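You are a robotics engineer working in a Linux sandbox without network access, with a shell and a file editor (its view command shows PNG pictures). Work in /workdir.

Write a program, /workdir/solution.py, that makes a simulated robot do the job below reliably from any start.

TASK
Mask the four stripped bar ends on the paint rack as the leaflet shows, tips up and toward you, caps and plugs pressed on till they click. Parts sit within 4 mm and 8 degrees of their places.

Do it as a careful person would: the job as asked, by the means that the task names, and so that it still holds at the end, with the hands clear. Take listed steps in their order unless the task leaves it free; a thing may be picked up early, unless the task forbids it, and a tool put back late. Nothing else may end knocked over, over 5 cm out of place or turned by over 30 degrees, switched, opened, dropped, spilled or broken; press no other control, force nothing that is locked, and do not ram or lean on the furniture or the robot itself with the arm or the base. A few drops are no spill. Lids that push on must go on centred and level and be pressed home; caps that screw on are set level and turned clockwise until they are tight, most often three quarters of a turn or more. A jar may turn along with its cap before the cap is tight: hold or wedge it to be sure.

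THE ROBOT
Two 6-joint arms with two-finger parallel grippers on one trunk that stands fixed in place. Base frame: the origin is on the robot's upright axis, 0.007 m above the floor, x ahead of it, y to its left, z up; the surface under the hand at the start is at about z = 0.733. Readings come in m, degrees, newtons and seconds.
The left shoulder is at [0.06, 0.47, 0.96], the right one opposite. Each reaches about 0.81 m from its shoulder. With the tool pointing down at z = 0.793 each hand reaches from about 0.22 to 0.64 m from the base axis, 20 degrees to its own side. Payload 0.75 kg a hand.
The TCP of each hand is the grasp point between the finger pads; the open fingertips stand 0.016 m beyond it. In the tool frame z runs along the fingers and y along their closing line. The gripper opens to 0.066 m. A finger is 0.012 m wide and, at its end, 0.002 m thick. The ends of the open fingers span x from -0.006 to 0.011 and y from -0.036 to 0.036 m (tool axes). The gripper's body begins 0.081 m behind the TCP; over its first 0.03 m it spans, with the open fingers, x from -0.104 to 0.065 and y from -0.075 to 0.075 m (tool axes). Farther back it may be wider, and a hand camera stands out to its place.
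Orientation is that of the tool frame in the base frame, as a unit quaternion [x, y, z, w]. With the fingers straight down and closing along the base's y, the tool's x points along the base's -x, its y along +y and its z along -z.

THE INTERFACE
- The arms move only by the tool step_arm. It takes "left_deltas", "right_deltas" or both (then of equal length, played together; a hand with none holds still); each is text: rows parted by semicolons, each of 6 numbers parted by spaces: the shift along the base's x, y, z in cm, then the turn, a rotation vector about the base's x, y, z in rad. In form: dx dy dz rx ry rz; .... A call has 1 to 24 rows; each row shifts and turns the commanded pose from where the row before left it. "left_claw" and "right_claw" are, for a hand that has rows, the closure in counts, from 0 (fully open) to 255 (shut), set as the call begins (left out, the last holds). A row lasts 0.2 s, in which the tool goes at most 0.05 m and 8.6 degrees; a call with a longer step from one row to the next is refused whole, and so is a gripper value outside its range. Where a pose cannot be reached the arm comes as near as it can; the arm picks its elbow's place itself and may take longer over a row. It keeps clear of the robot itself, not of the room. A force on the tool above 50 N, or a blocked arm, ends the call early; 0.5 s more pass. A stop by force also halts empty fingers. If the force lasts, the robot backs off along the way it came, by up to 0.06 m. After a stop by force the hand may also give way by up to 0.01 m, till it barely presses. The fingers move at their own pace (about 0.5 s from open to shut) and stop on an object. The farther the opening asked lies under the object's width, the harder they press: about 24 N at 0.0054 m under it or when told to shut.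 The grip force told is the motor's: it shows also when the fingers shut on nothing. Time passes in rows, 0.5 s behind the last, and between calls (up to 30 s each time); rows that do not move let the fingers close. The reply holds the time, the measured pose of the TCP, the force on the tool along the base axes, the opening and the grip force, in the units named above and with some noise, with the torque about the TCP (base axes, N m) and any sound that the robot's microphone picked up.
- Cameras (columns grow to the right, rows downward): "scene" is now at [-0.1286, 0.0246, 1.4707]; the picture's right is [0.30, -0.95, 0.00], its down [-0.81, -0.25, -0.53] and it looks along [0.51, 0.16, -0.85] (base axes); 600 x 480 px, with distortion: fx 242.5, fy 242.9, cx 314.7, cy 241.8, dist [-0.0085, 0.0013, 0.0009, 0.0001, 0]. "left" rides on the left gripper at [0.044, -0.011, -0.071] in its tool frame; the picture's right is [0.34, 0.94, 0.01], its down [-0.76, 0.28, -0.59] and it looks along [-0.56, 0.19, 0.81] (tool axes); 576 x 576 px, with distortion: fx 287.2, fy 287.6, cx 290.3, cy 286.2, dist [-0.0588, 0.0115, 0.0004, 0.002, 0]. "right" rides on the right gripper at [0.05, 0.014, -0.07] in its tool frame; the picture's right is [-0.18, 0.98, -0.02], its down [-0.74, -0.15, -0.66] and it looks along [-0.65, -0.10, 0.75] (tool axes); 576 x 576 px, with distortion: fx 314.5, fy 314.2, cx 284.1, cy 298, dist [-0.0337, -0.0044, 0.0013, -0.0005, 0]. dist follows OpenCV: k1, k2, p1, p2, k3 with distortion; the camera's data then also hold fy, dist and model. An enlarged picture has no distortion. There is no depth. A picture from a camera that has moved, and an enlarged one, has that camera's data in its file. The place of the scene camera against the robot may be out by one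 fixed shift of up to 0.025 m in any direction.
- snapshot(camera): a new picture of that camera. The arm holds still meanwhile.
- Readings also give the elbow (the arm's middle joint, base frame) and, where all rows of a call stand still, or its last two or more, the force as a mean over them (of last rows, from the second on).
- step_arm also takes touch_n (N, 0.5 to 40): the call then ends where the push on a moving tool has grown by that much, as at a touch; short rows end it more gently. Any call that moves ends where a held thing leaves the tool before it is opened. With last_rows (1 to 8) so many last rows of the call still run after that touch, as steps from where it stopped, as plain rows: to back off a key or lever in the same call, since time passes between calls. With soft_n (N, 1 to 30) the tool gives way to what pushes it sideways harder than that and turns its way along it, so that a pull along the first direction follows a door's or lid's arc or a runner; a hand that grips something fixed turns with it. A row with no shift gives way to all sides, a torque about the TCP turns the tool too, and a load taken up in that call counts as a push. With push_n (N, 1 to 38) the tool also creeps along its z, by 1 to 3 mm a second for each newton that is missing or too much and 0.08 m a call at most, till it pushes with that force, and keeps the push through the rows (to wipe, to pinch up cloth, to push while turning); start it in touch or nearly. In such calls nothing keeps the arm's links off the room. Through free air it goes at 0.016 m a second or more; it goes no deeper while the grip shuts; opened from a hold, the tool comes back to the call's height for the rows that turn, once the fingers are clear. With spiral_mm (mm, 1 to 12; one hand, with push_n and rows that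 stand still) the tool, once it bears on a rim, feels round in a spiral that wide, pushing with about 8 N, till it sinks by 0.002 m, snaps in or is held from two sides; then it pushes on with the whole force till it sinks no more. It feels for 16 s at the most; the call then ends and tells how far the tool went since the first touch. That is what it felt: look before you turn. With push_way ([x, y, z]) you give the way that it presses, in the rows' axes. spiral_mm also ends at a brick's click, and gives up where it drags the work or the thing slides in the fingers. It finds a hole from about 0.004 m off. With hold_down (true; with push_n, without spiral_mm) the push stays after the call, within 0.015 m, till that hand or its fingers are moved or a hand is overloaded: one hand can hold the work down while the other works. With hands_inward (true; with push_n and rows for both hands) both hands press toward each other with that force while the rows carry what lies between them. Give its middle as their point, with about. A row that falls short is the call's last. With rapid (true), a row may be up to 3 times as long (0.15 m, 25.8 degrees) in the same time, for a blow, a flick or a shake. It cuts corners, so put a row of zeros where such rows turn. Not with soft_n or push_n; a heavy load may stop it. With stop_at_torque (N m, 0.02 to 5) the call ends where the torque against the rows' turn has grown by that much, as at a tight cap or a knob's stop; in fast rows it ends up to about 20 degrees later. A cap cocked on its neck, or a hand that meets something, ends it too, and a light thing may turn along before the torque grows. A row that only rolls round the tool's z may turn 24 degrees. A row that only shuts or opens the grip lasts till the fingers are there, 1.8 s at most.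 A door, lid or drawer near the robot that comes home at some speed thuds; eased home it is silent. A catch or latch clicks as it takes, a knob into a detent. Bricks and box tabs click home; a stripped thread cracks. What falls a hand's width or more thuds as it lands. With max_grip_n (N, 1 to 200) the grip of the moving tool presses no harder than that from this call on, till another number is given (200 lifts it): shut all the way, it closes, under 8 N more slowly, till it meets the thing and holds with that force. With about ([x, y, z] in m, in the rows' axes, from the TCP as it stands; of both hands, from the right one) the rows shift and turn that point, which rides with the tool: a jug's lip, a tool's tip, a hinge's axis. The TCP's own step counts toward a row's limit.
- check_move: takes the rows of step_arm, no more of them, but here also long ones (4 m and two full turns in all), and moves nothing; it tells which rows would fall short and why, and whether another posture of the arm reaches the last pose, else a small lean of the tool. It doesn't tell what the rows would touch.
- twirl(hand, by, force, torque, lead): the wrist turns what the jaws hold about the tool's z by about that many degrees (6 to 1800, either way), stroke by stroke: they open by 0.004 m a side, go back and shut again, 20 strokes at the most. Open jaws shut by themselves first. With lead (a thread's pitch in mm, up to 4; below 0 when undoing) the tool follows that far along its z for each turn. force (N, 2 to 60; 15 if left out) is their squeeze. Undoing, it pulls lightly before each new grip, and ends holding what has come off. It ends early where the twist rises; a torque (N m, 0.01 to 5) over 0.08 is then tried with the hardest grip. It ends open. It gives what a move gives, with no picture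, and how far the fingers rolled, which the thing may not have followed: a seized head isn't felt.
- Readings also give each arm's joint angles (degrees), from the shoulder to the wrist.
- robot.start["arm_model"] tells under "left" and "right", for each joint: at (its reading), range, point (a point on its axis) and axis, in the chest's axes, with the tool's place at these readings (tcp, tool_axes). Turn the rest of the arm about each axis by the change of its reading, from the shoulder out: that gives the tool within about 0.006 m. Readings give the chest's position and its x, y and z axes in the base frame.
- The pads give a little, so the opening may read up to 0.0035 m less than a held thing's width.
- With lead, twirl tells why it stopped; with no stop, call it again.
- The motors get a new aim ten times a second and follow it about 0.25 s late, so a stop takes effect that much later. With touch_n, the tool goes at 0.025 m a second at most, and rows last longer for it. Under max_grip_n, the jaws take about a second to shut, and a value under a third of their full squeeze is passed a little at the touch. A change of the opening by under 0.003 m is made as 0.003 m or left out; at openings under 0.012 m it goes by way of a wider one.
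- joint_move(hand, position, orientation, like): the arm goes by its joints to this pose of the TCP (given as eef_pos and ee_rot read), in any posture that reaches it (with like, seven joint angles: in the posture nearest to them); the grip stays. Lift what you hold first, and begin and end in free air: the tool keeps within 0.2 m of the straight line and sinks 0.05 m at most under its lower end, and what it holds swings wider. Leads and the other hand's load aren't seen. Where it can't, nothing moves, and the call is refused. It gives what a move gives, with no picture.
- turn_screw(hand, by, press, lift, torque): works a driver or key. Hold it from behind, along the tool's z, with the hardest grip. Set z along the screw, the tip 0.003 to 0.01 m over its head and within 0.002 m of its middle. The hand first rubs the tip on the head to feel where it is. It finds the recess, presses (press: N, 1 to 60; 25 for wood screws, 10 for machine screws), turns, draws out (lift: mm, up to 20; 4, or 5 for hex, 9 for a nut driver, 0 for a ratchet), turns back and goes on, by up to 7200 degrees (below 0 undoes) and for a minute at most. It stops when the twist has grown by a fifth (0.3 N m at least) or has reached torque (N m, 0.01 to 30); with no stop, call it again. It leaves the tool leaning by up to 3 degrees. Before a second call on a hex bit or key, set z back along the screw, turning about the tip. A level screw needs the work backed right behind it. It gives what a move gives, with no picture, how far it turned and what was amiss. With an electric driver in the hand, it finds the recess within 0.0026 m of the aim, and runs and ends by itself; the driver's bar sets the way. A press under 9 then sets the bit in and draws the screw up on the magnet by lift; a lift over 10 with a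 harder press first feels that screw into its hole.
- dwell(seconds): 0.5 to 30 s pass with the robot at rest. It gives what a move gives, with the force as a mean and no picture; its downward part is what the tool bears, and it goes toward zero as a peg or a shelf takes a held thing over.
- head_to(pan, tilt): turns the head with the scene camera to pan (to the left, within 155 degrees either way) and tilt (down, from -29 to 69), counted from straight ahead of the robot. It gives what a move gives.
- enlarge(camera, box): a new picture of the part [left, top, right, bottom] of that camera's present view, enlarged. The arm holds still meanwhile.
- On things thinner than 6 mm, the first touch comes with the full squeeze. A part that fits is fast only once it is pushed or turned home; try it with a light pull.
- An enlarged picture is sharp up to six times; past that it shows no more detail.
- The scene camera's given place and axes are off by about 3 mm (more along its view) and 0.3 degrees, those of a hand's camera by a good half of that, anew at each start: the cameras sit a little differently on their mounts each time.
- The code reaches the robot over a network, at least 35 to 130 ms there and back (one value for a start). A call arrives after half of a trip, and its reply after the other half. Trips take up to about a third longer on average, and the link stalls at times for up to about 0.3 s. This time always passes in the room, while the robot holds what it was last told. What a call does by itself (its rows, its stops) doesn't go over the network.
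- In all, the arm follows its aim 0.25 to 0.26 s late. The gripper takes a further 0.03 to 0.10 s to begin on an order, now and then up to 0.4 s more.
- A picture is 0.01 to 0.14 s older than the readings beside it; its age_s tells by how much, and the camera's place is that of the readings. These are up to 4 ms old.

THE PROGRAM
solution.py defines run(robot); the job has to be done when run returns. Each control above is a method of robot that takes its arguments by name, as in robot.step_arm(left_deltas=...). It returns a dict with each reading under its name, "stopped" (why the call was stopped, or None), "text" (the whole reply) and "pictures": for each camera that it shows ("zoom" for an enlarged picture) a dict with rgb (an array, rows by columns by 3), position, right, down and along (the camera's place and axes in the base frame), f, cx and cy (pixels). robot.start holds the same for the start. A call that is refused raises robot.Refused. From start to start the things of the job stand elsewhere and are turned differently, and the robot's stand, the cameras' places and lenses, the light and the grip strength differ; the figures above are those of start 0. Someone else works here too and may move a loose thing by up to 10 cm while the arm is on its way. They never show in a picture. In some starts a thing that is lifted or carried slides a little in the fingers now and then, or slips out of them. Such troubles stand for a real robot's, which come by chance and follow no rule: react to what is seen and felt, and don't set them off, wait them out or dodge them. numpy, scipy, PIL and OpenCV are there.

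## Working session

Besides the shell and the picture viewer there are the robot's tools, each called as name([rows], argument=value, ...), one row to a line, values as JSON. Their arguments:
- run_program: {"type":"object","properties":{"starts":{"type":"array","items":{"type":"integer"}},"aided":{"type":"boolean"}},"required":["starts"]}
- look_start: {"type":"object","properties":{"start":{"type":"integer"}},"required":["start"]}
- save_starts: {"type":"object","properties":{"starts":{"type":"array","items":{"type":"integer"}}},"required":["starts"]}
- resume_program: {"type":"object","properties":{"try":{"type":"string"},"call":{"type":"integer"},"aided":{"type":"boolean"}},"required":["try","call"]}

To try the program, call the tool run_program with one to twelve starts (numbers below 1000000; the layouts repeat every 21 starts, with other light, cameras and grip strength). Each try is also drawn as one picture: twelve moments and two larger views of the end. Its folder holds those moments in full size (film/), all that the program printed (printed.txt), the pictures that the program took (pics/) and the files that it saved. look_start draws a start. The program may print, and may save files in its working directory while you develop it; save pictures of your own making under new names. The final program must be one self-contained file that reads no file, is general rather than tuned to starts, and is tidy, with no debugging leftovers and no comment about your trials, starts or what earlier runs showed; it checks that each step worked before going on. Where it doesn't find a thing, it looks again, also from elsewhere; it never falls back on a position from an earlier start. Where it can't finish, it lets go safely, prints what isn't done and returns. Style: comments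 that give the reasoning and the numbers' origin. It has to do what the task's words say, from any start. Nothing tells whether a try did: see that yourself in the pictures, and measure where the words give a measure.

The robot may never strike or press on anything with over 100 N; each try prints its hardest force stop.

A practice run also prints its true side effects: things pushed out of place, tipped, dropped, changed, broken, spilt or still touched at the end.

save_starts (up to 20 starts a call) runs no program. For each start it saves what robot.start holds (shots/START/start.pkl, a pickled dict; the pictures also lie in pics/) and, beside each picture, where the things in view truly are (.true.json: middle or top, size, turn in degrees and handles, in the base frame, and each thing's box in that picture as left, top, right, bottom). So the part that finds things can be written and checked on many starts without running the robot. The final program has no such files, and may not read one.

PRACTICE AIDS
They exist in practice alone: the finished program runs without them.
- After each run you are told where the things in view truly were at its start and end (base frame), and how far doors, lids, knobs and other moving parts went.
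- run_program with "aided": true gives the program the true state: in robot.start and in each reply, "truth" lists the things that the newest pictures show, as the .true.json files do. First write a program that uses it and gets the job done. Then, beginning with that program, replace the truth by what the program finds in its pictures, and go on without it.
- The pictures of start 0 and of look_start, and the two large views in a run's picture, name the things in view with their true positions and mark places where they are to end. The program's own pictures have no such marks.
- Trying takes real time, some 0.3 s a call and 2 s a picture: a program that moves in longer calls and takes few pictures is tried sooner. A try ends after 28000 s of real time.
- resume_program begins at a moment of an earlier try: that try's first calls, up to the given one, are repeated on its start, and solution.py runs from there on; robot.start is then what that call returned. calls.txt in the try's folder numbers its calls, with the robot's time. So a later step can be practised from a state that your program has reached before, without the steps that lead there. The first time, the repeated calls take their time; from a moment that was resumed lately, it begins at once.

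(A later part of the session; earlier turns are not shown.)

```bash
cd /workdir && cat dev/trace.py; sed -n 276,296p src/i_job.py; cat tools/brief.py
```

```text
# ================================================================ development tracing
import pickle as _pk, time as _tm, traceback as _tb
np.set_printoptions(suppress=True, linewidth=220)
class _D: n=0; job=None; depth=0; clock=0; log=[]
def say(*a): print('%4d %6.1f '%(_D.n,_D.clock)+'  '*_D.depth,*a,file=open('say.txt','a'))
def _nm(t): return '%s%d'%(t.kind,(t.slot.start-56)//6%4)
def _tw(t): return '%s %s'%((t[:3]/MM).round(1),(t[3:]/DEG).round(1))
def _s(a):
    if isinstance(a,Thing): return _nm(a)
    if isinstance(a,Arm): return a.side
    if isinstance(a,Carry): return 'carry(%s %.1f pitch %.0f from %s to %s)'%(a.side,a.cost,np.degrees(np.arctan2(-a.held[0,2],-a.held[2,2])),a.start[:3,3].round(3),a.end[:3,3].round(3)) if a.side else 'none'
    if isinstance(a,(tuple,list)): return '('+','.join(_s(x) for x in a)+')'
    if isinstance(a,np.ndarray): return str(a[:3,3].round(4)) if a.shape==(4,4) else str(a.round(3)) if a.size<7 else '..'
    if isinstance(a,float): return '%.4g'%a
    if isinstance(a,(Picture,dict)): return '.'
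    return str(a)
class _Robot:
    def __init__(s,r): s._r=r; s.start=r.start; s.Refused=r.Refused
    def __getattr__(s,name):
        def f(**k):
            r=getattr(s._r,name)(**k);_D.n+=1;_D.clock=r.get('clock',_D.clock);_D.log.append((name,k,{a:b for a,b in r.items() if a not in('pictures','truth')}))
            if 'truth' in r: _D.truth=r['truth']
            if name=='step_arm':
                ex=[l for l in r['text'].split('\n') if not l.startswith(('left_','right_','clock','chest','head','truth')) and 'joints allow a turn' not in l and 'stops so far' not in l]
                if ex or r['stopped']: say('!!',r['stopped'],ex)
            return r
        return f
def _wrap(cls,name,after=None,quiet=False):
    if not hasattr(cls,name): return
    f=getattr(cls,name)
    def g(self,*a,**k):
        if not quiet: say(name,*[_s(x) for x in a])
        _D.depth+=not quiet;n0=_D.n;t0=_tm.process_time()
        try: r=f(self,*a,**k)
        except Mishap as e:
            if not hasattr(e,'said'): e.said=1;say('MISHAP',e)
            raise
        finally: _D.depth-=not quiet
        if after: after(self,r,a,k,_D.n-n0,_tm.process_time()-t0)
        return r
    setattr(cls,name,g)
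def _overlay(W,p,seen,tag=''):
    im=(255*(p.rgb/255.)**.75).astype(np.uint8)
    for t in W.known():
        if any(c[0] is t for c in p.covers):
            for u in p.outline(t.shape,W.expected(p,t)[0],t)[1]: cv2.circle(im,tuple(int(a) for a in u*16),10 if p.camera=='scene' else 18,(0,255,0) if t in seen else (255,0,255),-1,cv2.LINE_AA,4)
    cv2.imwrite('o%04d%s.jpg'%(_D.n,tag),im[:,:,::-1],[cv2.IMWRITE_JPEG_QUALITY,88])
_obs=World.observe
def _observe(W,p,things,*a,**k):
    x0=W.x.copy();seen=_obs(W,p,things,*a,**k);miss=[_nm(t) for t in things if t not in seen and W.in_view(p,t) is not None]
    say('see',p.camera,' '.join('%s:%.0f/%.0f'%(_nm(t),s.quality*100,(s.misfit(W.expected(p,t)[0])**2).sum()) for t,s in seen.items()),'MISS '+','.join(miss) if miss else '',*(['wob',_tw(W.x[W.WOBBLE[p.camera]])] if p.camera!='scene' else []),*['| %s moved %s'%(_nm(t),_tw((W.x-x0)[t.slot])) for t in seen if t.hand or np.abs((W.x-x0)[t.slot][:3]).max()>.7*MM and _D.n>45])
    _overlay(W,p,seen);return seen
World.observe=_observe
def _F(a): return 'F %s w %.1f/%.1f'%(np.array(a.reply[a.side+'_ft_force']),a.opening/MM,a.reply[a.side+'_gripper_force'])
_wrap(Arm,'settle',lambda s,r,a,k,n,t:say('settle',n,_tw(twist_between(a[0],s.tool)),'q',(s.q/DEG).round()),True)
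_wrap(Arm,'line',lambda s,r,a,k,n,t:say('line',a[0][:3,3].round(4),_tw(twist_between(a[0],s.tool)),_F(s)),True)
_wrap(Arm,'grip',lambda s,r,a,k,n,t:say('grip %.1f'%(a[0]/MM),_F(s)),True)
_wrap(Job,'travel',lambda s,r,a,k,n,t:say('travel',a[0].side,a[1][:3,3].round(3),_tw(twist_between(a[1],a[0].tool)),'q',(a[0].q/DEG).round(),'cpu %.1f'%t),True)
_wrap(Job,'inspect',lambda s,r,a,k,n,t:say('inspect',_nm(a[1]),'proud %.1f'%(s.world.proud(a[1])/MM),'home',a[1].home,'owed',s.world.clicks_owed(a[1].seat),'skew',[round(float(s.world.skew(b)/DEG),1) for b in s.world.known('bar') if b.seat==a[1].seat]),True)
_wrap(World,'sight',lambda s,r,a,k,n,t:say('sight',_nm(a[1]),r and 'q %.2f #%d/%d'%(r.quality,r.choice,len(a[2])),r and _tw(both(s.pose(a[1]).T)@twist_between(s.pose(a[1]),s.from_picture(a[0],r.pose)))) or setattr(_D,'pic',a[0]),True)
_wrap(Job,'look_at_held',lambda s,r,a,k,n,t:say('held',_nm(a[1]),_tw(s.world.x[a[1].slot]),'w %.1f'%(a[0].opening/MM)),True)
def _trail(name,fmt):
    cls=Job if hasattr(Job,name) else Arm;f=getattr(cls,name)
    def g(self,*a,**k):
        arm=a[0] if cls is Job else self;out=[];snd=arm.send
        def send(*b,**kk):
            try: snd(*b,**kk)
            finally: out.append(fmt(arm,a))
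        arm.send=send
        try: return f(self,*a,**k)
        finally: del arm.send;say(name,' '.join(out))
    setattr(cls,name,g)
def _off(arm,home,point,axis): d=(apply(arm.tool,point)-apply(home,point))/MM;return '%.1f/%.1f'%(d@axis,np.linalg.norm(d-(d@axis)*axis))
_trail('slide',lambda arm,a:_off(arm,*a[1:4])+'*'*int(arm.strain.any()))
_trail('bear_on',lambda arm,a:_off(arm,arm_pose(arm.side,a[0])[0],a[2],-a[1])+':%.0fN'%(-np.array(arm.reply[arm.side+'_ft_force'])@a[1]))
for _n in('pick','free_hands','search_by_hand','put_away','drag','set_down','mount','press','get_to_know','overview','take_stock','reseat','remount','square'): _wrap(Job,_n)
_wrap(Schedule,'next_carry',lambda s,r,a,k,n,t:say('PLAN',_s(r),'cpu %.1f'%t),True)
_wrap(Job,'get_to_know',lambda s,r,a,k,n,t:say('known',len(s.world.known()),'off',(s.world.x[:12]/DEG).round(2),'sd',(np.sqrt(np.diag(s.world.P))[:12]/DEG).round(2),'z %.4f k %.4f'%(s.world.table,s.world.scale)) or cv2.imwrite('clutter.png',np.vstack([s.clutter.bare[::-1,::-1]*255,np.uint8(np.sqrt(s.clutter.height[::-1,::-1]/.3)*255)])),True)
_init=Job.__init__
def _ji(s,r): _D.job=s;_init(s,r)
Job.__init__=_ji
def _snap(J):
    W=J.world;return dict(n=_D.n,x=W.x.copy(),P=W.P.copy(),mounts=W.mounts,joints=dict(W.joints),opening=dict(W.opening),last=dict(W.last_look),snd=(W.at_pin,W.snaps,W.pops),things=[{k:v for k,v in t.__dict__.items() if k!='shape'} for t in W.things],clutter=J.clutter.__dict__,wide={k:v for k,v in J.wide.__dict__.items() if k not in('rgb','smooth','covers')},arms={h:dict({k:v for k,v in a.__dict__.items() if k not in('robot','world','reply','lens','send')},lens={k:(np.zeros((576,576,0)) if k=='rgb' else v) for k,v in a.lens.items()}) for h,a in J.arms.items()},clock=_D.clock)
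class _Lazy:
    def __init__(s,J): s.J=J
    def __getattr__(s,n): s.J.schedule=Schedule(s.J.world,s.J.clutter);return getattr(s.J.schedule,n)
def _restore(S,robot):
    J=Job.__new__(Job);W=World.__new__(World);_D.job=J;J.robot=robot;J.world=W;W.x,W.P,W.mounts,W.joints,W.opening,W.last_look=[S[k] for k in('x','P','mounts','joints','opening','last')];W.things=[];W.at_pin,W.snaps,W.pops=S.get('snd',(None,Counter(),Counter()))
    for d in S['things']: t=Thing(d['kind'],d['slot']);t.__dict__.update(d);W.things.append(t)
    W.rack,W.holder=W.things[:2];J.clutter=Clutter.__new__(Clutter);J.clutter.__dict__.update(S['clutter']);J.wide=Picture.__new__(Picture);J.wide.__dict__.update(S['wide']);J.arms={}
    for h in SIDES:
        class R: start=dict(robot.start if robot else {},pictures={h:S['arms'][h]['lens']})
        a=J.arms[h]=Arm(R,W,h);a.robot=robot;a.__dict__.update(S['arms'][h])
    J.tries=Counter();J.snap_force={};W.squeeze={};J.setbacks=0;J.schedule=_Lazy(J)
    _D.n=S['n'];return J
_nc=Schedule.next_carry
def _next(S,*a,**k):
    if _D.job.robot: _pk.dump(_snap(_D.job),open('s%04d.pkl'%_D.n,'wb'))
    return _nc(S,*a,**k)
Schedule.next_carry=_next
_route=route
def route(room,side,start,goal,hand):
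    rows=_route(room,side,start,goal,hand);R=np.array([start]+rows);P=np.vstack([apply(arm_pose(side,q)[0],hand) for q in np.vstack(np.linspace(R[:-1],R[1:],4)[1:])]);g=room.gaps(P).min();c=room.in_clutter(P)
    if g<.006 or c>0: say('!! TIGHT %.1f clutter %.0f'%(g/MM,c/MM))
    return rows
_run=run
def run(robot):
    _pk.dump(dict(robot.start),open('start.pkl','wb'));robot=_Robot(robot);t0=_tm.time()
    try:
        if RESUME:
            cv2.setNumThreads(1);J=_restore(_pk.load(open(RESUME,'rb')),robot);J.world.read(robot.start);experiment(J) if 'experiment' in globals() else (J.work(),J.finish())
        else: _run(robot)
    except Exception: say(_tb.format_exc());print(_tb.format_exc()[-300:])
    finally:
        if _D.job and _D.job.clutter: _pk.dump(_snap(_D.job),open('s%04d.pkl'%_D.n,'wb'))
        _pk.dump(_D.log,open('log.pkl','wb'));say('END cpu %.0f real %.0f'%(_tm.process_time(),_tm.time()-t0))

    def line_up(self, arm, thing, number):
        """Hold a part 2 mm before its seat, by pictures that show both.

        Returns whether it got there, the tool's pose with the part home, the part's origin in the
        tool, and the seat's axis.
        """
        world, kind = self.world, thing.kind
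        travel = TRAVEL[kind] * world.scale * MM
        for gap, across in ((8 * MM, 2 * MM), (2 * MM, .9 * MM)):
            seat = self.look_at_seat(arm, thing, number)
            axis, (home, point) = seat[:3, 2], self.aim(arm, thing, seat)
            goal = shifted(home, axis * (travel + gap))
            if not np.isfinite(posture_cost(arm.joints_for(home, arm.q[3]), spare=0)):
                raise Mishap("the %s has turned too far in the fingers" % kind)
            if gap > 5 * MM:
                arm.line(goal, 6 * MM)
            there = arm.settle(goal, point, axis, across, gap / 4 + 1.3 * MM)
        return there, home, point, axis

    def slide(self, arm, home, point, axis, travel, end, patience):
# brief.py run... : one line per op (only the unusual ones unless -v)
import sys,re
V='-v' in sys.argv
for r in [a for a in sys.argv[1:] if a!='-v']:
    L=[re.sub(' +',' ',l.strip()) for l in open('/workdir/runs/%s/say.txt'%r)];out=[];slides=0;cur=''
    for l in L:
        p=l.split(' ',2)
        if len(p)<3 or not p[0].isdigit():
            if 'Error' in l: out.append(l[:100])
            continue
        n,t=p[0],p[2]
        if t.startswith('PLAN'): cur=t[6:].split(',')[0];slides=0;V and out.append('\n'+n+':'+cur)
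        elif t.startswith('slide'):
            slides+=1
            if slides>1+cur.startswith(('bar','plug')): out.append('%s:retry-%s'%(n,cur))
        elif t.startswith('MISHAP'): out.append('%s:[%s %s]'%(n,cur,t[7:90]))
        elif t.startswith(('press','reseat','square','remount')): slides=-9;cur=t.split()[1];(V or not t.startswith('press cap')) and out.append(n+':'+t.replace(' ','-'))
        elif t.startswith('!!') and (V or "None ['heard: snap']" not in t): out.append(n+':'+(t[3:110] if t[3:7]!='None' else t[9:70]))
        elif t.startswith('END'): out.append('%s/%ss %s'%(n,p[1],t))
    print(r,' '.join(out))
```

```bash
cd /workdir && cat src/h_arm.py
```

```text
# ---------------------------------------------------------------- moving

def friction(q):
    """How far each joint's command has to lead it to move it, and how far gravity takes it along.

    Measured by reversing the joints; both grow with the lever of the weight that a joint bears.
    """
    forearm = .7 * FOREARM * np.sin(q[1] + q[2])
    whole = forearm + UPPER_ARM[0] * np.cos(q[1]) + UPPER_ARM[2] * np.sin(q[1])
    return (np.array([.12, .5 + 1.65 * whole, .33 + .5 * forearm, .06, .16, .02]) * DEG,
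            np.array([0, 3 * whole, 2.7 * forearm, 0, 0, 0]) * DEG)


STIFFNESS = np.array([43, 265, 227, 78, 37, 10.4])      # N m a radian, from how the joints give under load
SCATTER = np.array([.06, .12, .16, .05, .1, .05]) * DEG  # of where a joint that was moved comes to rest
STILL = np.zeros(6)


def past_straight_wrist(path):
    """The robot finds its joints from the poses, which near a straight wrist leave both rolls open.

    So the wrist is taken through there in one row of 8 degrees, with the other joints at rest.
    """
    path = path[:1] + [q for q in path[1:-1] if abs(q[4]) > 4 * DEG] + path[-1:]
    safe = path[:1]
    for a, b in zip(path, path[1:]):
        if a[4] * b[4] < 0:
            straight = a + (b - a) * a[4] / (a[4] - b[4])
            safe += [straight + np.eye(6)[4] * np.sign(q[4]) * 4 * DEG for q in (a, b)]
        safe.append(b)
    return safe


class Arm:
    """Moves one tool to true poses.

    A joint starts to move only once its command leads it by its friction band. So the rows carry
    that lead along, and turn it round wherever the joint turns round. The joints are also springs
    of very different stiffness: to push straight, each is wound up by its own share of the force.
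    """

    def __init__(self, robot, world, side):
        self.robot, self.world, self.side = robot, world, side
        self.lens = robot.start["pictures"][side]
        self.lead = np.zeros(6)    # command less joint angle, without gravity's share
        self.strain = np.zeros(6)  # the part of the lead that is meant to push
        self.asked = WIDEST        # the opening that the grip was last told
        self.parted = WIDEST       # the opening that the fingers came with, and let go with
        self.reply = robot.start

    @property
    def q(self):
        return self.world.joints[self.side] + self.world.x[World.OFFSETS[self.side]]

    @property
    def tool(self):
        return self.world.tool(self.side)[0]

    @property
    def opening(self):
        return self.world.opening[self.side]

    @property
    def holds(self):
        return self.opening > self.asked + .5 * MM and self.world.squeeze[self.side] > 2

    def joints_for(self, tool, roll_near):
        q = arm_joints(self.side, nudged(tool, -self.world.x[World.WOBBLE[self.side]]), roll_near)
        if not ((q > JOINT_LOW) & (q < JOINT_HIGH)).all():
            raise Mishap("a pose is out of the %s arm's reach" % self.side)
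        return q

    def send(self, rows, opening=None, **options):
        """Play rows of twists (m, rad)."""
        if opening is not None:
            self.asked = opening
            options[self.side + "_claw"] = int(np.clip(round(255 * (1 - opening / WIDEST)), 0, 255))
        for first in range(0, len(rows), 24):
            options[self.side + "_deltas"] = ";".join(
                "%.2f %.2f %.2f %.3f %.3f %.3f" % (*row[:3] * 100, *row[3:]) for row in rows[first:first + 24])
            self.reply = self.robot.step_arm(**options)
            self.world.read(self.reply)
            stopped = self.reply["stopped"]
            if stopped or "out of reach" in self.reply["text"]:
                self.lead, self.strain = STILL, STILL  # the robot has set the command to where the arm is
                raise (Mishap if stopped else FellShort)("the %s arm was %s" % (self.side, stopped or "out of reach"))

    def rows(self, commands):
        """Rows that take the command from the first of these true joint angles through the others."""
        offsets = self.world.x[World.OFFSETS[self.side]]
        at, *goals = (arm_pose(self.side, q)[0] for q in past_straight_wrist([q - offsets for q in commands]))
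        rows = []
        for goal in goals:
            whole = twist_between(at, goal)
            for left in range(int(max(np.linalg.norm(whole[:3]) / .049, np.linalg.norm(whole[3:]) / .147)), -1, -1):
                row = twist_between(at, goal) / (left + 1)
                rows.append(np.r_[row[:3].round(4), row[3:].round(3)])  # as the robot rounds them
                at = nudged(at, rows[-1])
        return rows

    def follow(self, path, opening=None, strain=None):
        """Go through a list of true joint angles; in touch with something if a strain is given."""
        start = q = self.q
        band, sag = friction(q)
        # A joint that is to stay is eased off its band's edge, or the command's jitter would move it.
        idle = np.maximum(band - 2.5 * SCATTER, 0)
        lead, way = np.clip(self.lead - self.strain, -idle, idle), np.zeros(6)
        commands, strains = [q + self.lead - sag], np.linspace(self.strain, STILL if strain is None else strain, len(path) + 1)
        for goal, self.strain in zip(path, strains[1:]):
            way = np.where(abs(goal - q) > .02 * DEG, np.sign(goal - q), way)
            if len(commands) == 1:
                commands.append(q + np.where(way, way * band, lead) + strains[0] - sag)
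            q, (band, sag) = goal, friction(goal)
            commands.append(q + np.where(way, way * band, lead) + self.strain - sag)
        self.send(self.rows(commands) + [STILL], opening)
        self.lead = commands[-1] + sag - self.q
        if strain is None:  # in free air a joint that has moved shows where its band ends
            gone = abs(self.q - start)
            trust = np.clip(gone / DEG, .4, 1) * (gone > SCATTER / 2) * abs(way)
            self.lead = np.clip(self.lead + trust * (way * band - self.lead), -band, band)

    def line(self, goal, step=10 * MM, **options):
        start, path = self.tool, [self.q]
        whole = twist_between(start, goal)
        n = int(max(np.linalg.norm(whole[:3]) / step, np.linalg.norm(whole[3:]) / .1)) + 1
        for i in range(n):
            path.append(self.joints_for(nudged(start, whole * (i + 1) / n), path[-1][3]))
        self.follow(eased(path)[1:], **options)

    def correction(self, goal, point, axis, across, along):
        """How far the tool's `point` is from where goal puts it, in units of the given distances
        (and of 0.7 degrees), and the joint angles that set it right.

        Each of the big joints scatters by a mm at the tool, so it is moved only where that pays.
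        """
        weight = np.eye(6) / (.7 * DEG)
        weight[:3, :3] = (np.eye(3) - np.outer(axis, axis)) / across + np.outer(axis, axis) / along
        weight = weight @ lever(goal[:3, :3] @ point)
        now, per_joint = arm_pose(self.side, self.q)
        error, A = weight @ twist_between(self.tool, goal), weight @ per_joint
        choices = []
        for big in product((0, 1), repeat=3):
            used, change, rest = A * np.r_[big, 1, 1, 1], np.zeros(6), error
            for _ in range(2):
                change += np.linalg.solve(used.T @ used + np.eye(6) / (8 * DEG) ** 2, used.T @ rest)
                rest = error - weight @ twist_between(now, arm_pose(self.side, self.q + change)[0])
            choices.append((rest @ rest + np.sum((used * SCATTER) ** 2) / 2, tuple(change)))
        return max(np.linalg.norm(error[:3]), np.linalg.norm(error[3:]) / 1.5), self.q + min(choices)[1]

    def settle(self, goal, point=PAD, axis=EZ, across=.7 * MM, along=1.2 * MM, tries=8):
        """Edge the tool on until its `point` is within these distances of where goal puts it.

        Returns whether it came near that. A hand that stays 7 mm off is caught, and isn't driven on.
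        """
        for done in range(tries + 1):
            error, q = self.correction(goal, point, axis, across, along)
            caught = done > 0 and np.linalg.norm(apply(goal, point) - apply(self.tool, point)) > 7 * MM
            if error < 1 + .08 * done or caught or done == tries:
                return error < 3 and not caught
            self.follow([q])

    def back_off(self, goal):
        """Draw back from something in the way. The first move may do little more than take the load off."""
        for _ in range(2):
            self.line(goal, 6 * MM)

    def pushing(self, force, point):
        """The strain with which the tool pushes by this force at its `point`."""
        tool, per_joint = arm_pose(self.side, self.q)
        return force @ (lever(tool[:3, :3] @ point) @ per_joint)[:3] / STIFFNESS

    def wiggle(self, q, point):
        """A path round these joint angles on which the wrist takes the tool's `point` about 2 mm out."""
        tool, per_joint = arm_pose(self.side, q)
        levers = np.linalg.norm((lever(tool[:3, :3] @ point) @ per_joint)[:3, 3:5], axis=0)
        roll, pitch = np.eye(6)[3:5] * np.minimum(2 * MM / levers, DEG)[:, None]
        return [q + pitch, q + roll, q - pitch, q - roll, q]

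    def bear_on(self, q, direction, point, forces):
        """From these joint angles push with each of the forces in turn, till something clicks or gives way.

        The command is moved against any sideways drift of the tool's `point`. Returns the last force.
        """
        world, (band, sag) = self.world, friction(q)
        snaps, (tool, per_joint) = world.snaps[world.at_pin], arm_pose(self.side, q)
        per_shift = np.linalg.pinv(lever(tool[:3, :3] @ point) @ per_joint, .005)[:, :3]
        with suppress(Mishap):  # the robot's own limit may end the push
            for force in forces:
                self.strain = self.pushing(direction * force, point)
                command = q + self.strain + np.clip(2 * self.strain, -band, band) - sag
                self.send(self.rows([self.q + self.lead - sag, command]) + [STILL])
                self.lead = command + sag - self.q
                drift = apply(arm_pose(self.side, self.q)[0], point) - apply(tool, point)
                if world.snaps[world.at_pin] > snaps or np.linalg.norm(drift) > 9 * MM:
                    break
                q = q - .6 * per_shift @ (drift - direction * (drift @ direction))
            self.relax()
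        return force

    def relax(self):
        """Stop pushing, so that the hand won't jump when it lets go."""
        if self.strain.any() or (abs(self.lead) > friction(self.q)[0] + .7 * DEG).any():
            self.follow([self.q], strain=STILL)

    def grip(self, opening, gently=False):
        """Under a force limit the fingers close more slowly, and so don't bounce off what they are to hold lightly."""
        limit = 14 if gently else 200
        try:
            self.send(2 * [STILL], opening, max_grip_n=limit)
        except Mishap:  # a jolt as the fingers meet a part can stop the call
            self.send(2 * [STILL], opening, max_grip_n=limit)

    def picture(self, points=None):
        """A picture from this hand, enlarged on these points if there are any."""
        world, lens = self.world, self.lens
        size = np.shape(lens["rgb"])[0]
        middle, half = np.full(2, size / 2), size / 2
        if points is not None:
            seen = apply(inverse(self.tool @ world.mounts[self.side]), points)
            seen[:, 2] = np.maximum(seen[:, 2], .02)
            pixels = np.clip(lens["f"] * seen[:, :2] / seen[:, 2:] + (lens["cx"], lens["cy"]), 0, size)
            half = min(np.ptp(pixels, axis=0).max() / 2 + lens["f"] * .025 / seen[:, 2].mean(), half)
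            middle = np.clip((pixels.min(0) + pixels.max(0)) / 2, half, size - half)
        box = [int(edge) for edge in np.r_[middle - half, middle + half]]
        reply = self.robot.enlarge(camera=self.side, box=box)
        world.hear(reply)
        picture = Picture(self.side, reply["pictures"]["zoom"])
        tool = picture.told @ inverse(world.mounts[self.side])
        world.joints[self.side] = refined_joints(self.side, world.joints[self.side], tool)
        world.prepare(picture)
        return picture
```

```bash
cd /workdir && grep -l "left the\|leaves\|slipped" runs/0*/say.txt | head -30; grep -h "!! " runs/0*/say.txt | sed 's/^ *[0-9]* *[0-9.]* *//' | sed 's/[0-9.]\+/N/g' | cut -c1-150 | sort | uniq -c | sort -rn | head -30
```

```text
runs/010_start3/say.txt
runs/021_start11/say.txt
runs/021_start13/say.txt
runs/021_start17/say.txt
runs/021_start9/say.txt
runs/025_start210/say.txt
runs/025_start214/say.txt
runs/026_start214/say.txt
    238 !! None ["right joints allow a turn about the tool's z of: [N, -N]"]
    186 !! None ['heard: snap']
     44 !! None ['heard: pop']
     29 !! stopped in row N (right hand): the held thing left the tool; the commanded pose is now the measured one ['stopped in row N (right hand): the held t
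     20 !! TIGHT N clutter N
     18 !! None ["left joints allow a turn about the tool's z of: [N, -N]"]
     12 !! None ['stops so far: N, the hardest at N N']
      8 !! stopped in row N (right hand): the force on the tool passed its limit at N N (the readings are from after the stop); the commanded pose is now the 
      5 !! None ["right hand out of reach, approached as far as the arm can: row N (row N: the arm can't take that pose from this posture; short by N m and N 
      4 !! stopped in row N (left hand): the force on the tool passed its limit at N N (the readings are from after the stop); the commanded pose is now the m
      4 !! None ['heard: snap, snap']
      3 !! None ['heard: pop, snap']
      2 !! stopped in row N (left hand): the held thing left the tool; the commanded pose is now the measured one ['stopped in row N (left hand): the held thi
      1 !! stopped in row N (right hand): the held thing left the tool; the commanded pose is now the measured one ["right joints allow a turn about the tool'
      1 !! stopped in row N (right hand): the arm was blocked; the commanded pose is now the measured one ['stops so far: N', 'stopped in row N (right hand): 
      1 !! stopped in row N (left hand): the arm was blocked (hand on something outside); the commanded pose is now the measured one ['stopped in row N (left 
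      1 !! None ['heard: snap, pop']
```

```bash
cd /workdir && cat src/f_search.py
```

```text
# ---------------------------------------------------------------- finding things

# Hue (degrees) and saturation ranges of the parts' tops, wide enough for the cameras' colour casts.
# Shape tells the parts apart; colour only rules out look-alikes such as the painted bar ends.
COLOURS = {"collar": ((150, 215), (.25, 1)), "cap": ((-5, 36), (.45, 1)), "plug": ((37, 70), (.45, 1)),
           "spindle": ((8, 55), (.15, .65)), "bar": ((-60, 300), (0, .3))}
# The circles on top of an upright part: their height and radii, and a radius with plain colour (mm).
TOP_CIRCLES = {"collar": (8.5, (16, 11.5), 14), "cap": (14, (15.5,), 7), "plug": (25.5, (10.3,), 5),
               "spindle": (69, (9.8,), 4), "bar": (RING_HEIGHT, (16, 11), 13.5)}
# Which way is down in a part's own frame when it lies on its side: the faces of its convex hull.
ON_SIDE = {"spindle": [(1, 0, .08)], "collar": [], "cap": [EX], "plug": [EX],
           "bar": [(.075, .993, -.089), (.075, -.993, -.089)]}


def has_colour(kind, rgb, slack=0):
    """Which of these colours (... x 3) a part of that kind may have. Its shaded sides need a slack of 1."""
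    hue, saturation, value = cv2.cvtColor(np.float32(rgb).reshape(-1, 1, 3) / 255, cv2.COLOR_RGB2HSV)[:, 0].T
    hue = (hue + 60) % 360 - 60
    (hue_low, hue_high), (low, high) = COLOURS[kind] + slack * np.array([[-7, 7], [-.12, .18]])
    return ((hue >= hue_low) & (hue <= hue_high) & (saturation >= low) & (saturation <= high)
            & (value > (.18 if kind == "bar" else 0)))


def shows_colour(picture, thing, pose):
    """Whether the picture has a part's colour where it would show at this pose."""
    points = thing.shape.skin[::7]
    points = apply(pose, points[~thing.shape.hides(inverse(pose)[:3, 3], points)])
    pixels = picture.project(points[picture.shows(points, thing)])
    return len(pixels) > 0 and has_colour(thing.kind, sample(picture.smooth, pixels), slack=1).mean() > .45


def is_double(picture, kind, pose):
    """Whether what shows at this pose is mostly a known part of the same kind."""
    behind = 3 * apply(pose, SHAPES[kind].skin[::7])
    return any(isinstance(owner, Thing) and owner.kind == kind and hides(behind).mean() > .55
               for owner, _, _, hides in picture.covers)


def standing(kind, place, yaw=0.0):
    """The pose of a thing that stands upright at that place."""
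    if kind == "bar":  # its ring is taller than its tube, so it tips forward a little
        return frame(place + .3 * MM * EZ, rot(EZ * yaw) @ rot(EY * 1.1 * DEG))
    return frame(place, rot(EZ * yaw))


def lying(world, kind, place, down, yaw_step):
    """The poses, at all yaws, of a part that rests on that place with `down` (own frame) downward."""
    tip = rot(unit(np.cross(down, -EZ) + 1e-9 * EY) * angle_between(np.array(down), -EZ))
    skin = world.skin(SHAPES[kind], frame(R=tip))
    centred = frame(-np.r_[skin[:, :2].mean(0), skin[:, 2].min()], tip)
    yaws = np.arange(0, 360, yaw_step) if kind == "bar" or abs(tip[2, 2]) < .999 else [0]
    return [frame(place, rot(EZ * yaw * DEG)) @ centred for yaw in yaws]


class TopView:
    """A picture laid out on the table's plane, a pixel per mm; rows follow x and columns y."""
    CORNER, SIZE = np.array([.16, -.64]), (680, 1280)  # all that the arms can reach

    def __init__(self, world, picture):
        self.world, self.picture, self.level = world, picture, world.table
        camera = world.camera(picture)[0]
        self.eye, back = camera[:3, 3], inverse(camera)
        lens = np.r_[np.c_[np.eye(2) * picture.f, picture.centre], [EZ]]
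        plane = lens @ np.c_[back[:3, 1] * MM, back[:3, 0] * MM, apply(back, np.r_[self.CORNER, self.level])]
        self.rgb, self.covered = (
            cv2.warpPerspective(image, plane, self.SIZE[::-1], flags=cv2.INTER_LINEAR | cv2.WARP_INVERSE_MAP)
            for image in (picture.rgb, picture.rgb.any(2).astype(np.uint8)))
        rows, columns = np.ogrid[:self.SIZE[0], :self.SIZE[1]]
        behind = plane[2, 0] * columns + plane[2, 1] * rows + plane[2, 2] < .02
        self.rgb[behind] = self.covered[behind] = 0
        self.field = edge_field(self.rgb)

    def magnification(self, height):
        return (self.eye[2] - self.level) / (self.eye[2] - self.level - height)

    def foot(self, column, row, height):
        """The place on the table under a point of that height which shows at this pixel."""
        shown = self.CORNER + np.array([row, column]) * MM
        return np.r_[self.eye[:2] + (shown - self.eye[:2]) / self.magnification(height), self.level]

    def pixels(self, points):
        shown = self.eye[:2] + (points[:, :2] - self.eye[:2]) * self.magnification(points[:, 2:] - self.level)
        return (shown - self.CORNER)[:, ::-1] / MM

    def circles(self, kind):
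        """Places where the top of an upright part of that kind seems to be, likeliest first."""
        height, radii, plain = TOP_CIRCLES[kind]
        height *= self.world.scale * MM
        size = self.world.scale * self.magnification(height)
        v, u = np.mgrid[-24:25, -24:25]
        ring = sum(np.exp(-(np.hypot(u, v) - radius * size) ** 2 / 1.5) for radius in radii)
        scores = sum(cv2.filter2D(channel, -1, wave(2 * np.arctan2(v, u)) * ring / ring.sum())
                     for channel, wave in zip(self.field, (np.cos, np.sin)))
        angle = np.arange(16) * np.pi / 8
        dimmest = .8 * np.median(self.rgb[self.covered > 0][::50]) if kind == "bar" else 0
        places = []
        for _, column, row in peaks(scores, .3, 4):
            colour = np.median(sample(self.rgb, [column, row] + plain * size * np.c_[np.cos(angle), np.sin(angle)]), 0)
            if has_colour(kind, colour)[0] and colour.min() >= dimmest:
                places.append(self.foot(column, row, height))
        return places

    def boards(self, half_x, half_y, height, yaws):
        """Places and yaws at which a board's top face (sizes in mm) seems to be, likeliest first."""
        height *= self.world.scale * MM
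        half_x, half_y = (round(half * self.world.scale * self.magnification(height) / 2) for half in (half_x, half_y))
        cos, sin = edge_field(cv2.resize(self.rgb, None, fx=.5, fy=.5, interpolation=cv2.INTER_AREA))
        found = []
        for yaw in yaws:
            turn = cv2.getRotationMatrix2D((cos.shape[1] / 2, cos.shape[0] / 2), yaw / DEG, 1)
            upright = cv2.warpAffine(np.float32(cos * np.cos(2 * yaw) - sin * np.sin(2 * yaw)), turn,
                                     cos.shape[::-1], flags=cv2.INTER_LINEAR | cv2.WARP_INVERSE_MAP)
            ends = cv2.dilate(cv2.blur(upright, (1, 2 * half_x + 1)), np.ones((1, 2)))
            sides = cv2.dilate(cv2.blur(-upright, (2 * half_y + 1, 1)), np.ones((2, 1)))
            edges = np.array([np.roll(ends, half_y, 1), np.roll(ends, -half_y, 1),
                              np.roll(sides, half_x, 0), np.roll(sides, -half_x, 0)])
            for score, column, row in peaks(edges.mean(0) + edges.min(0), .5, 10)[:3]:
                found.append((score, self.foot(*(2 * turn @ [column, row, 1] - .5), height), yaw))
        return [entry[1:] for entry in sorted(found, key=lambda entry: -entry[0])]

    def strays(self, kind, bare):
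        """Places where something of that kind's colour shows on what was bare, likeliest first."""
        explained = np.zeros(self.SIZE, np.uint8)
        for thing in self.world.known():
            pose = self.world.pose(thing)
            points = thing.shape.skin if thing.kind in ORDER else thing.shape.edges[:, :3]
            for pixel in self.pixels(apply(pose, points * self.world.scale)).clip(-9999, 9999):
                cv2.circle(explained, (int(pixel[0]), int(pixel[1])), 5, 1, -1)
        coloured = cv2.dilate(np.uint8(has_colour(kind, self.rgb, slack=.5).reshape(self.SIZE)), np.ones((5, 5)))
        open_ground = cv2.resize(bare, self.SIZE[::-1]) & cv2.erode(self.covered, np.ones((9, 9))) & (1 - explained)
        scores = cv2.GaussianBlur(np.hypot(*self.field) ** 2 * coloured * open_ground, (0, 0), 12)
        return [self.foot(column, row, 12 * MM) for _, column, row in peaks(scores, .03, 20)]


def adopt(world, picture, thing, sighting, floor=0.0):
    """Enter a thing on its line of sight, where it rests that high over the table or on the rack."""
    pose, eye = world.from_picture(picture, sighting.pose), world.camera(picture)[0][:3, 3]
    upright = thing.kind not in ORDER or pose[2, 2] > np.cos(10 * DEG)
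    if upright:
        pose = standing(thing.kind, pose[:3, 3], heading(pose[:3, 0]))
    lowest = (world.skin(thing.shape, pose)[:, 2].min() if thing.kind in ORDER else pose[2, 3]) - world.table
    ray, top = pose[:3, 3] - eye, RACK_HEIGHT * world.scale * MM
    low, high = (shifted(pose, ray * (level - lowest) / ray[2]) for level in (floor, top))
    on_rack = is_over_rack(world, thing, high) and (is_over_rack(world, thing, low) or lowest > top / 2)
    world.put_on_table(thing, high if on_rack else low, lies_flat=upright)
    thing.known = bool(world.absorb(picture, {thing: sighting}))
    if thing.known:
        world.add_cover(picture, thing)


def is_over_rack(world, thing, pose):
    if thing.kind not in ORDER or not world.rack.known:
        return False
    middle = apply(inverse(world.pose(world.rack)), world.skin(thing.shape, pose).mean(0))
    return (abs(middle[:2]) < np.array(RACK_HALF) * world.scale * MM).all()


def search_freedom(world, pose):
    """How far a fit may stray from a rough pose: mostly along the view, while the scale is vague."""
    freedom = spread(2, 2)
    freedom[:3, :3] += np.outer(pose[:3, 3], pose[:3, 3]) * (.04 if len(world.known()) < 3 else .006) ** 2
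    return freedom


def is_taken(world, place):
    return any(np.linalg.norm(world.pose(thing)[:3, 3] - place) < .015 for thing in world.known() if thing.kind in ORDER)


def find_at(world, picture, kind, places, height=0.0):
    """Enter the missing parts of a kind at those of the places where one shows best."""
    found = []
    for place in places:
        if not is_taken(world, place):
            yaws = np.arange(0, 360, 3) * DEG if kind == "bar" else [0]
            poses = [world.to_picture(picture, standing(kind, place, yaw)) for yaw in yaws]
            sighting = picture.best_fit(SHAPES[kind], poses, 3 * MM, search_freedom(world, poses[0]))
            if sighting and sighting.quality > (.42 if kind == "bar" else .52):
                found.append((sighting, place))
    for sighting, place in sorted(found, key=lambda entry: -entry[0].quality):
        if world.missing(kind) and not is_taken(world, place) and not is_double(picture, kind, sighting.pose):
            adopt(world, picture, world.missing(kind)[0], sighting, height)


def find_upright(world, picture):
    """Search a picture for the boards and upright parts whose places aren't known."""
    for kind in ("cap", "collar", "spindle", "bar"):
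        if world.missing(kind):
            find_at(world, picture, kind, TopView(world, picture).circles(kind)[:12 if kind == "bar" else 50])
    if not world.rack.known:  # it faces the robot
        boards = TopView(world, picture).boards(*RACK_HALF, RACK_HEIGHT, np.arange(-36, 37, 1.2) * DEG)
        find_board(world, picture, world.rack, [standing("rack", *board) for board in boards[:12]])
    holes = np.outer([-1.5, -.5, .5, 1.5], EY * PLUG_PITCH * world.scale * MM)
    if not world.holder.known:  # it is under a row of plugs, or at any angle under a last one
        tops = TopView(world, picture).circles("plug")[:10]
        rows = [(a, heading(b - a) + np.pi / 2) for a, b in combinations(tops, 2)
                if abs(np.linalg.norm(b - a) / (PLUG_PITCH * world.scale * MM) - [1, 2, 3]).min() < .12]
        rows = rows or product(tops[:2], np.arange(0, 180, 2) * DEG)
        find_board(world, picture, world.holder, [standing("holder", *row) @ frame(hole) for row in rows for hole in holes])
    if world.holder.known and world.missing("plug"):
        floor = HOLE_FLOOR * world.scale * MM
        find_at(world, picture, "plug", apply(world.pose(world.holder), holes + EZ * floor), floor)


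def find_board(world, picture, thing, poses):
    poses = [world.to_picture(picture, pose) for pose in poses]
    sighting = poses and picture.best_fit(thing.shape, poses, 3 * MM, search_freedom(world, poses[0]), tries=5)
    if sighting and sighting.quality > .4:
        adopt(world, picture, thing, sighting)


def find_fallen(world, picture, thing, bare):
    """Search a picture for a part that lies on any of its faces or, failing that, leans on something."""
    kind, places = thing.kind, TopView(world, picture).strays(thing.kind, bare)
    if kind == "bar":
        leaning_ways = [rot(EX * roll * DEG) @ [slope, 0, -1] for roll in range(-120, 121, 30) for slope in (-.25, 0, .25)]
    else:
        leaning_ways = [rot(EY * tilt * DEG) @ -EZ for tilt in range(15, 91 if kind == "collar" else 180, 15)]
    reach = np.ptp(thing.shape.skin, axis=0).max() / 3 + 10 * MM
    for downs, count in (([-EZ, *ON_SIDE[kind]] + [EZ] * (kind != "collar"), 6), (leaning_ways, 2)):
        sightings = []
        for place in places[:count]:
            poses = [pose for down in downs for pose in lying(world, kind, place, down, 12 if reach < .03 else 5)]
            sightings.append(world.sight(picture, thing, poses, reach, spread(8, 8), .5))
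        if any(sightings):
            return adopt(world, picture, thing, max(filter(None, sightings), key=lambda sighting: sighting.merit))


def find_on_seat(world, picture, thing, number, swing=6):
    """Look for a part anywhere along a seat or cocked at its mouth, a bar end swung by up to so many degrees."""
    kind = thing.kind
    seat, travel = world.seat(kind, number), TRAVEL[kind] * world.scale * MM
    offsets = [frame(EZ * proud) for proud in steps(0, travel, 3 * MM)]
    offsets += [frame(EZ * (travel - depth * MM), rot(rot(EZ * way * DEG) @ EY * tilt * DEG))
                for depth, tilt in ((7, 8), (3, 8), (5, 16), (2, 16), (2, 25), (0, 34))
                for way in ((0,) if kind == "bar" else range(0, 360, 45 if tilt < 20 else 20))]
    poses = [seat @ frame(R=rot(EZ * yaw * DEG)) @ offset
             for yaw in (steps(-swing, swing, 4) if kind == "bar" else (0,)) for offset in offsets]
    sighting = world.sight(picture, thing, poses, 3 * MM, floor=.38 if thing.known else .45)
    if sighting:
        seen = inverse(seat) @ world.from_picture(picture, sighting.pose)
        straight = seat @ frame(EZ * (inverse(seat) @ poses[sighting.choice])[2, 3], rot(EZ * heading(seen[:3, 0])))
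        world.put_on_seat(thing, number, poses[sighting.choice] if seen[2, 2] < np.cos(6 * DEG) else straight)
    thing.known = bool(sighting and world.absorb(picture, {thing: sighting}))
    # A bar end's height shows less well than the others', and its cap will press it home.
    thing.home = thing.known and world.proud(thing) < (4.5 if kind == "bar" else 2.8) * MM
    for other in world.known():
        if thing.home and kind in ("bar", "cap") and other.kind in ("collar", "bar") and other.seat == number:
            other.home = True
    return thing.known


def find_swung(world, picture, thing, swing, floor=.45):
    """Look for a mounted bar end, or its plug, that may have swung by up to so many degrees."""
    pivot, yaws = world.seat("bar", thing.seat), steps(-swing, swing, 2.5) * DEG
    poses = [pivot @ frame(R=rot(EZ * yaw)) @ inverse(pivot) @ world.pose(thing) for yaw in yaws]
    sighting = world.sight(picture, thing, poses, 4 * MM, floor=floor)
    if not sighting:
        return False
    world.swing(thing.seat, yaws[sighting.choice])
    world.jostle(thing.seat)
    found = bool(world.absorb(picture, {thing: sighting}))
    world.prepare(picture)
    return found


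def find_missing(world, picture, bare):
    """Search a picture for all whose place isn't known: on the open seats, upright, and fallen."""
    for kind, number in product(ORDER, range(4)):
        base = world.seat_on(kind, number)[0]
        if world.missing(kind) and base and base.known and not world.mounted(kind, number):
            find_on_seat(world, picture, world.missing(kind)[0], number, 40)
    world.prepare(picture)
    find_upright(world, picture)
    for kind in ORDER:
        for thing in world.missing(kind):
            find_fallen(world, picture, thing, bare)


def stitched(tiles):
    """One picture's data from enlarged parts of the same view."""
    f = tiles[0]["f"]
    corners = np.array([(np.array(corner) - (tile["cx"], tile["cy"])) * f / tile["f"]
                        for tile in tiles for corner in ((0, 0), np.shape(tile["rgb"])[1::-1])])
    centre, size = -corners.min(0), tuple(int(n) for n in np.ptp(corners, axis=0))
    rgb = np.zeros(size[::-1] + (3,), np.uint8)
    for tile in tiles:
        zoom = f / tile["f"]
        place = np.c_[np.eye(2) * zoom, centre - zoom * np.array([tile["cx"], tile["cy"]])]
        source = np.ascontiguousarray(tile["rgb"], np.uint8)
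        core = np.pad(np.ones(np.subtract(source.shape[:2], 6), np.uint8), 3)
        inner = cv2.warpAffine(core, place, size, flags=cv2.INTER_NEAREST) > 0
        rgb[inner] = cv2.warpAffine(source, place, size, flags=cv2.INTER_CUBIC)[inner]
    return dict(tiles[0], rgb=rgb, cx=centre[0], cy=centre[1])
```

```bash
cd /workdir && for r in 021_start11 021_start13 021_start17 021_start9 025_start210; do echo == $r; grep -n -B4 "held thing left" runs/$r/say.txt | grep -v MISHAP | cut -c1-130 | sed 's/  */ /g' | head -12; done
```

```text
== 021_start11
191- 182 292.9 see right collar3:63/0 collar2:78/1 wob [ 0.2 -0.2 0. ] [-0. -0.1 -0. ]
192- 183 295.7 line [ 0.4281 -0.0017 0.771 ] [-0.1 -2.5 -0.5] [-0.1 -0.2 -0. ] F [1.9 2.7 4.8] w 15.5/0.1
193- 184 296.9 settle 1 [-0.4 -0.7 0.7] [ 0.4 -0.1 0.1] q [ 57. 48. 79. -35. 30. 60.]
194- 185 297.9 grip 1.9 F [-5.2 -8.3 3.8] w 4.6/8.7
195: 186 300.1 !! stopped in row 6 (right hand): the held thing left the tool; the commanded pose is now the measured one ['st
== 021_start13
935- 874 1347.0 settle 0 [-0.4 -0. 0.7] [-0.1 0.1 -0.1] q [ 40. 49. 61. -11. 46. 47.]
936- 875 1348.2 grip 19.2 F [-12.8 -11. 2.3] w 19.3/0.1
937- 876 1350.4 line [ 0.5672 -0.0863 0.8441] [ 0.2 -0.1 0.1] [ 0.1 -0.3 -0.5] F [-23.3 -18.5 -1.1] w 19.3/0.1
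938- 877 1352.0 line [ 0.5672 -0.0863 0.8441] [0.6 0.2 0.3] [ 0.1 -0.3 -0.4] F [-23.3 -17.3 0.2] w 19.3/0.0
939: 880 1356.6 !! stopped in row 3 (right hand): the held thing left the tool; the commanded pose is now the measured one ['st
940- 880 1356.6 slide 16.2/1.0 5.7/1.4 5.6/1.3
== 021_start17
206- 216 341.4 see left rack2:96/0 collar1:81/5 spindle3:76/1 spindle2:78/2 wob [ 0.2 0.1 -0.3] [0. 0. 0.]
207- 217 344.3 line [0.5868 0.1624 0.8493] [-0.7 -0.8 0.6] [ 0.1 0.1 -0.2] F [-0.8 0.9 6.6] w 16.0/0.0
208- 225 354.2 settle 8 [-0.1 -0.5 1.4] [-0. -0.5 0.2] q [-29. 49. 55. -4. 60. 48.]
209- 226 356.0 grip 2.2 F [ 9.3 -6.3 10.8] w 3.9/8.1
210: 227 358.2 !! stopped in row 6 (left hand): the held thing left the tool; the commanded pose is now the measured one ['s
== 021_start9
446- 457 725.5 see right bar0:76/1 wob [-0.1 0.1 0.2] [-0. -0. 0.]
447- 458 728.2 line [ 0.4847 -0.1525 0.7629] [0.3 0.2 0.4] [ 0.2 -0.3 -0.2] F [-8.2 -7. 5.6] w 31.4/0.0
448- 460 730.6 settle 2 [ 0. 0.7 -0.1] [ 0.2 -0.3 0.3] q [ 40. 41. 89. -14. 32. 61.]
449- 461 731.8 grip 13.6 F [-3.6 -2.4 4. ] w 20.5/30.8
450: 462 734.9 !! stopped in row 9 (right hand): the held thing left the tool; the commanded pose is now the measured one ['st
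== 025_start210
238- 208 318.5 inspect collar1 proud 1.4 home True owed 0 skew []
239- 208 318.5 PLAN (collar0,carry(left 1.2 pitch 24 from [ 0.31 -0.1 0.735] to [0.556 0.154 0.827]),1) cpu 0.5
240- 208 318.5 pick left collar0 carry(left 1.2 pitch 24 from [ 0.31 -0.1 0.735] to [0.556 0.154 0.827])
241- 208 318.5 !! TIGHT 0.4 clutter 0
242: 209 321.0 !! stopped in row 5 (left hand): the held thing left the tool; the commanded pose is now the measured one ['sto
```

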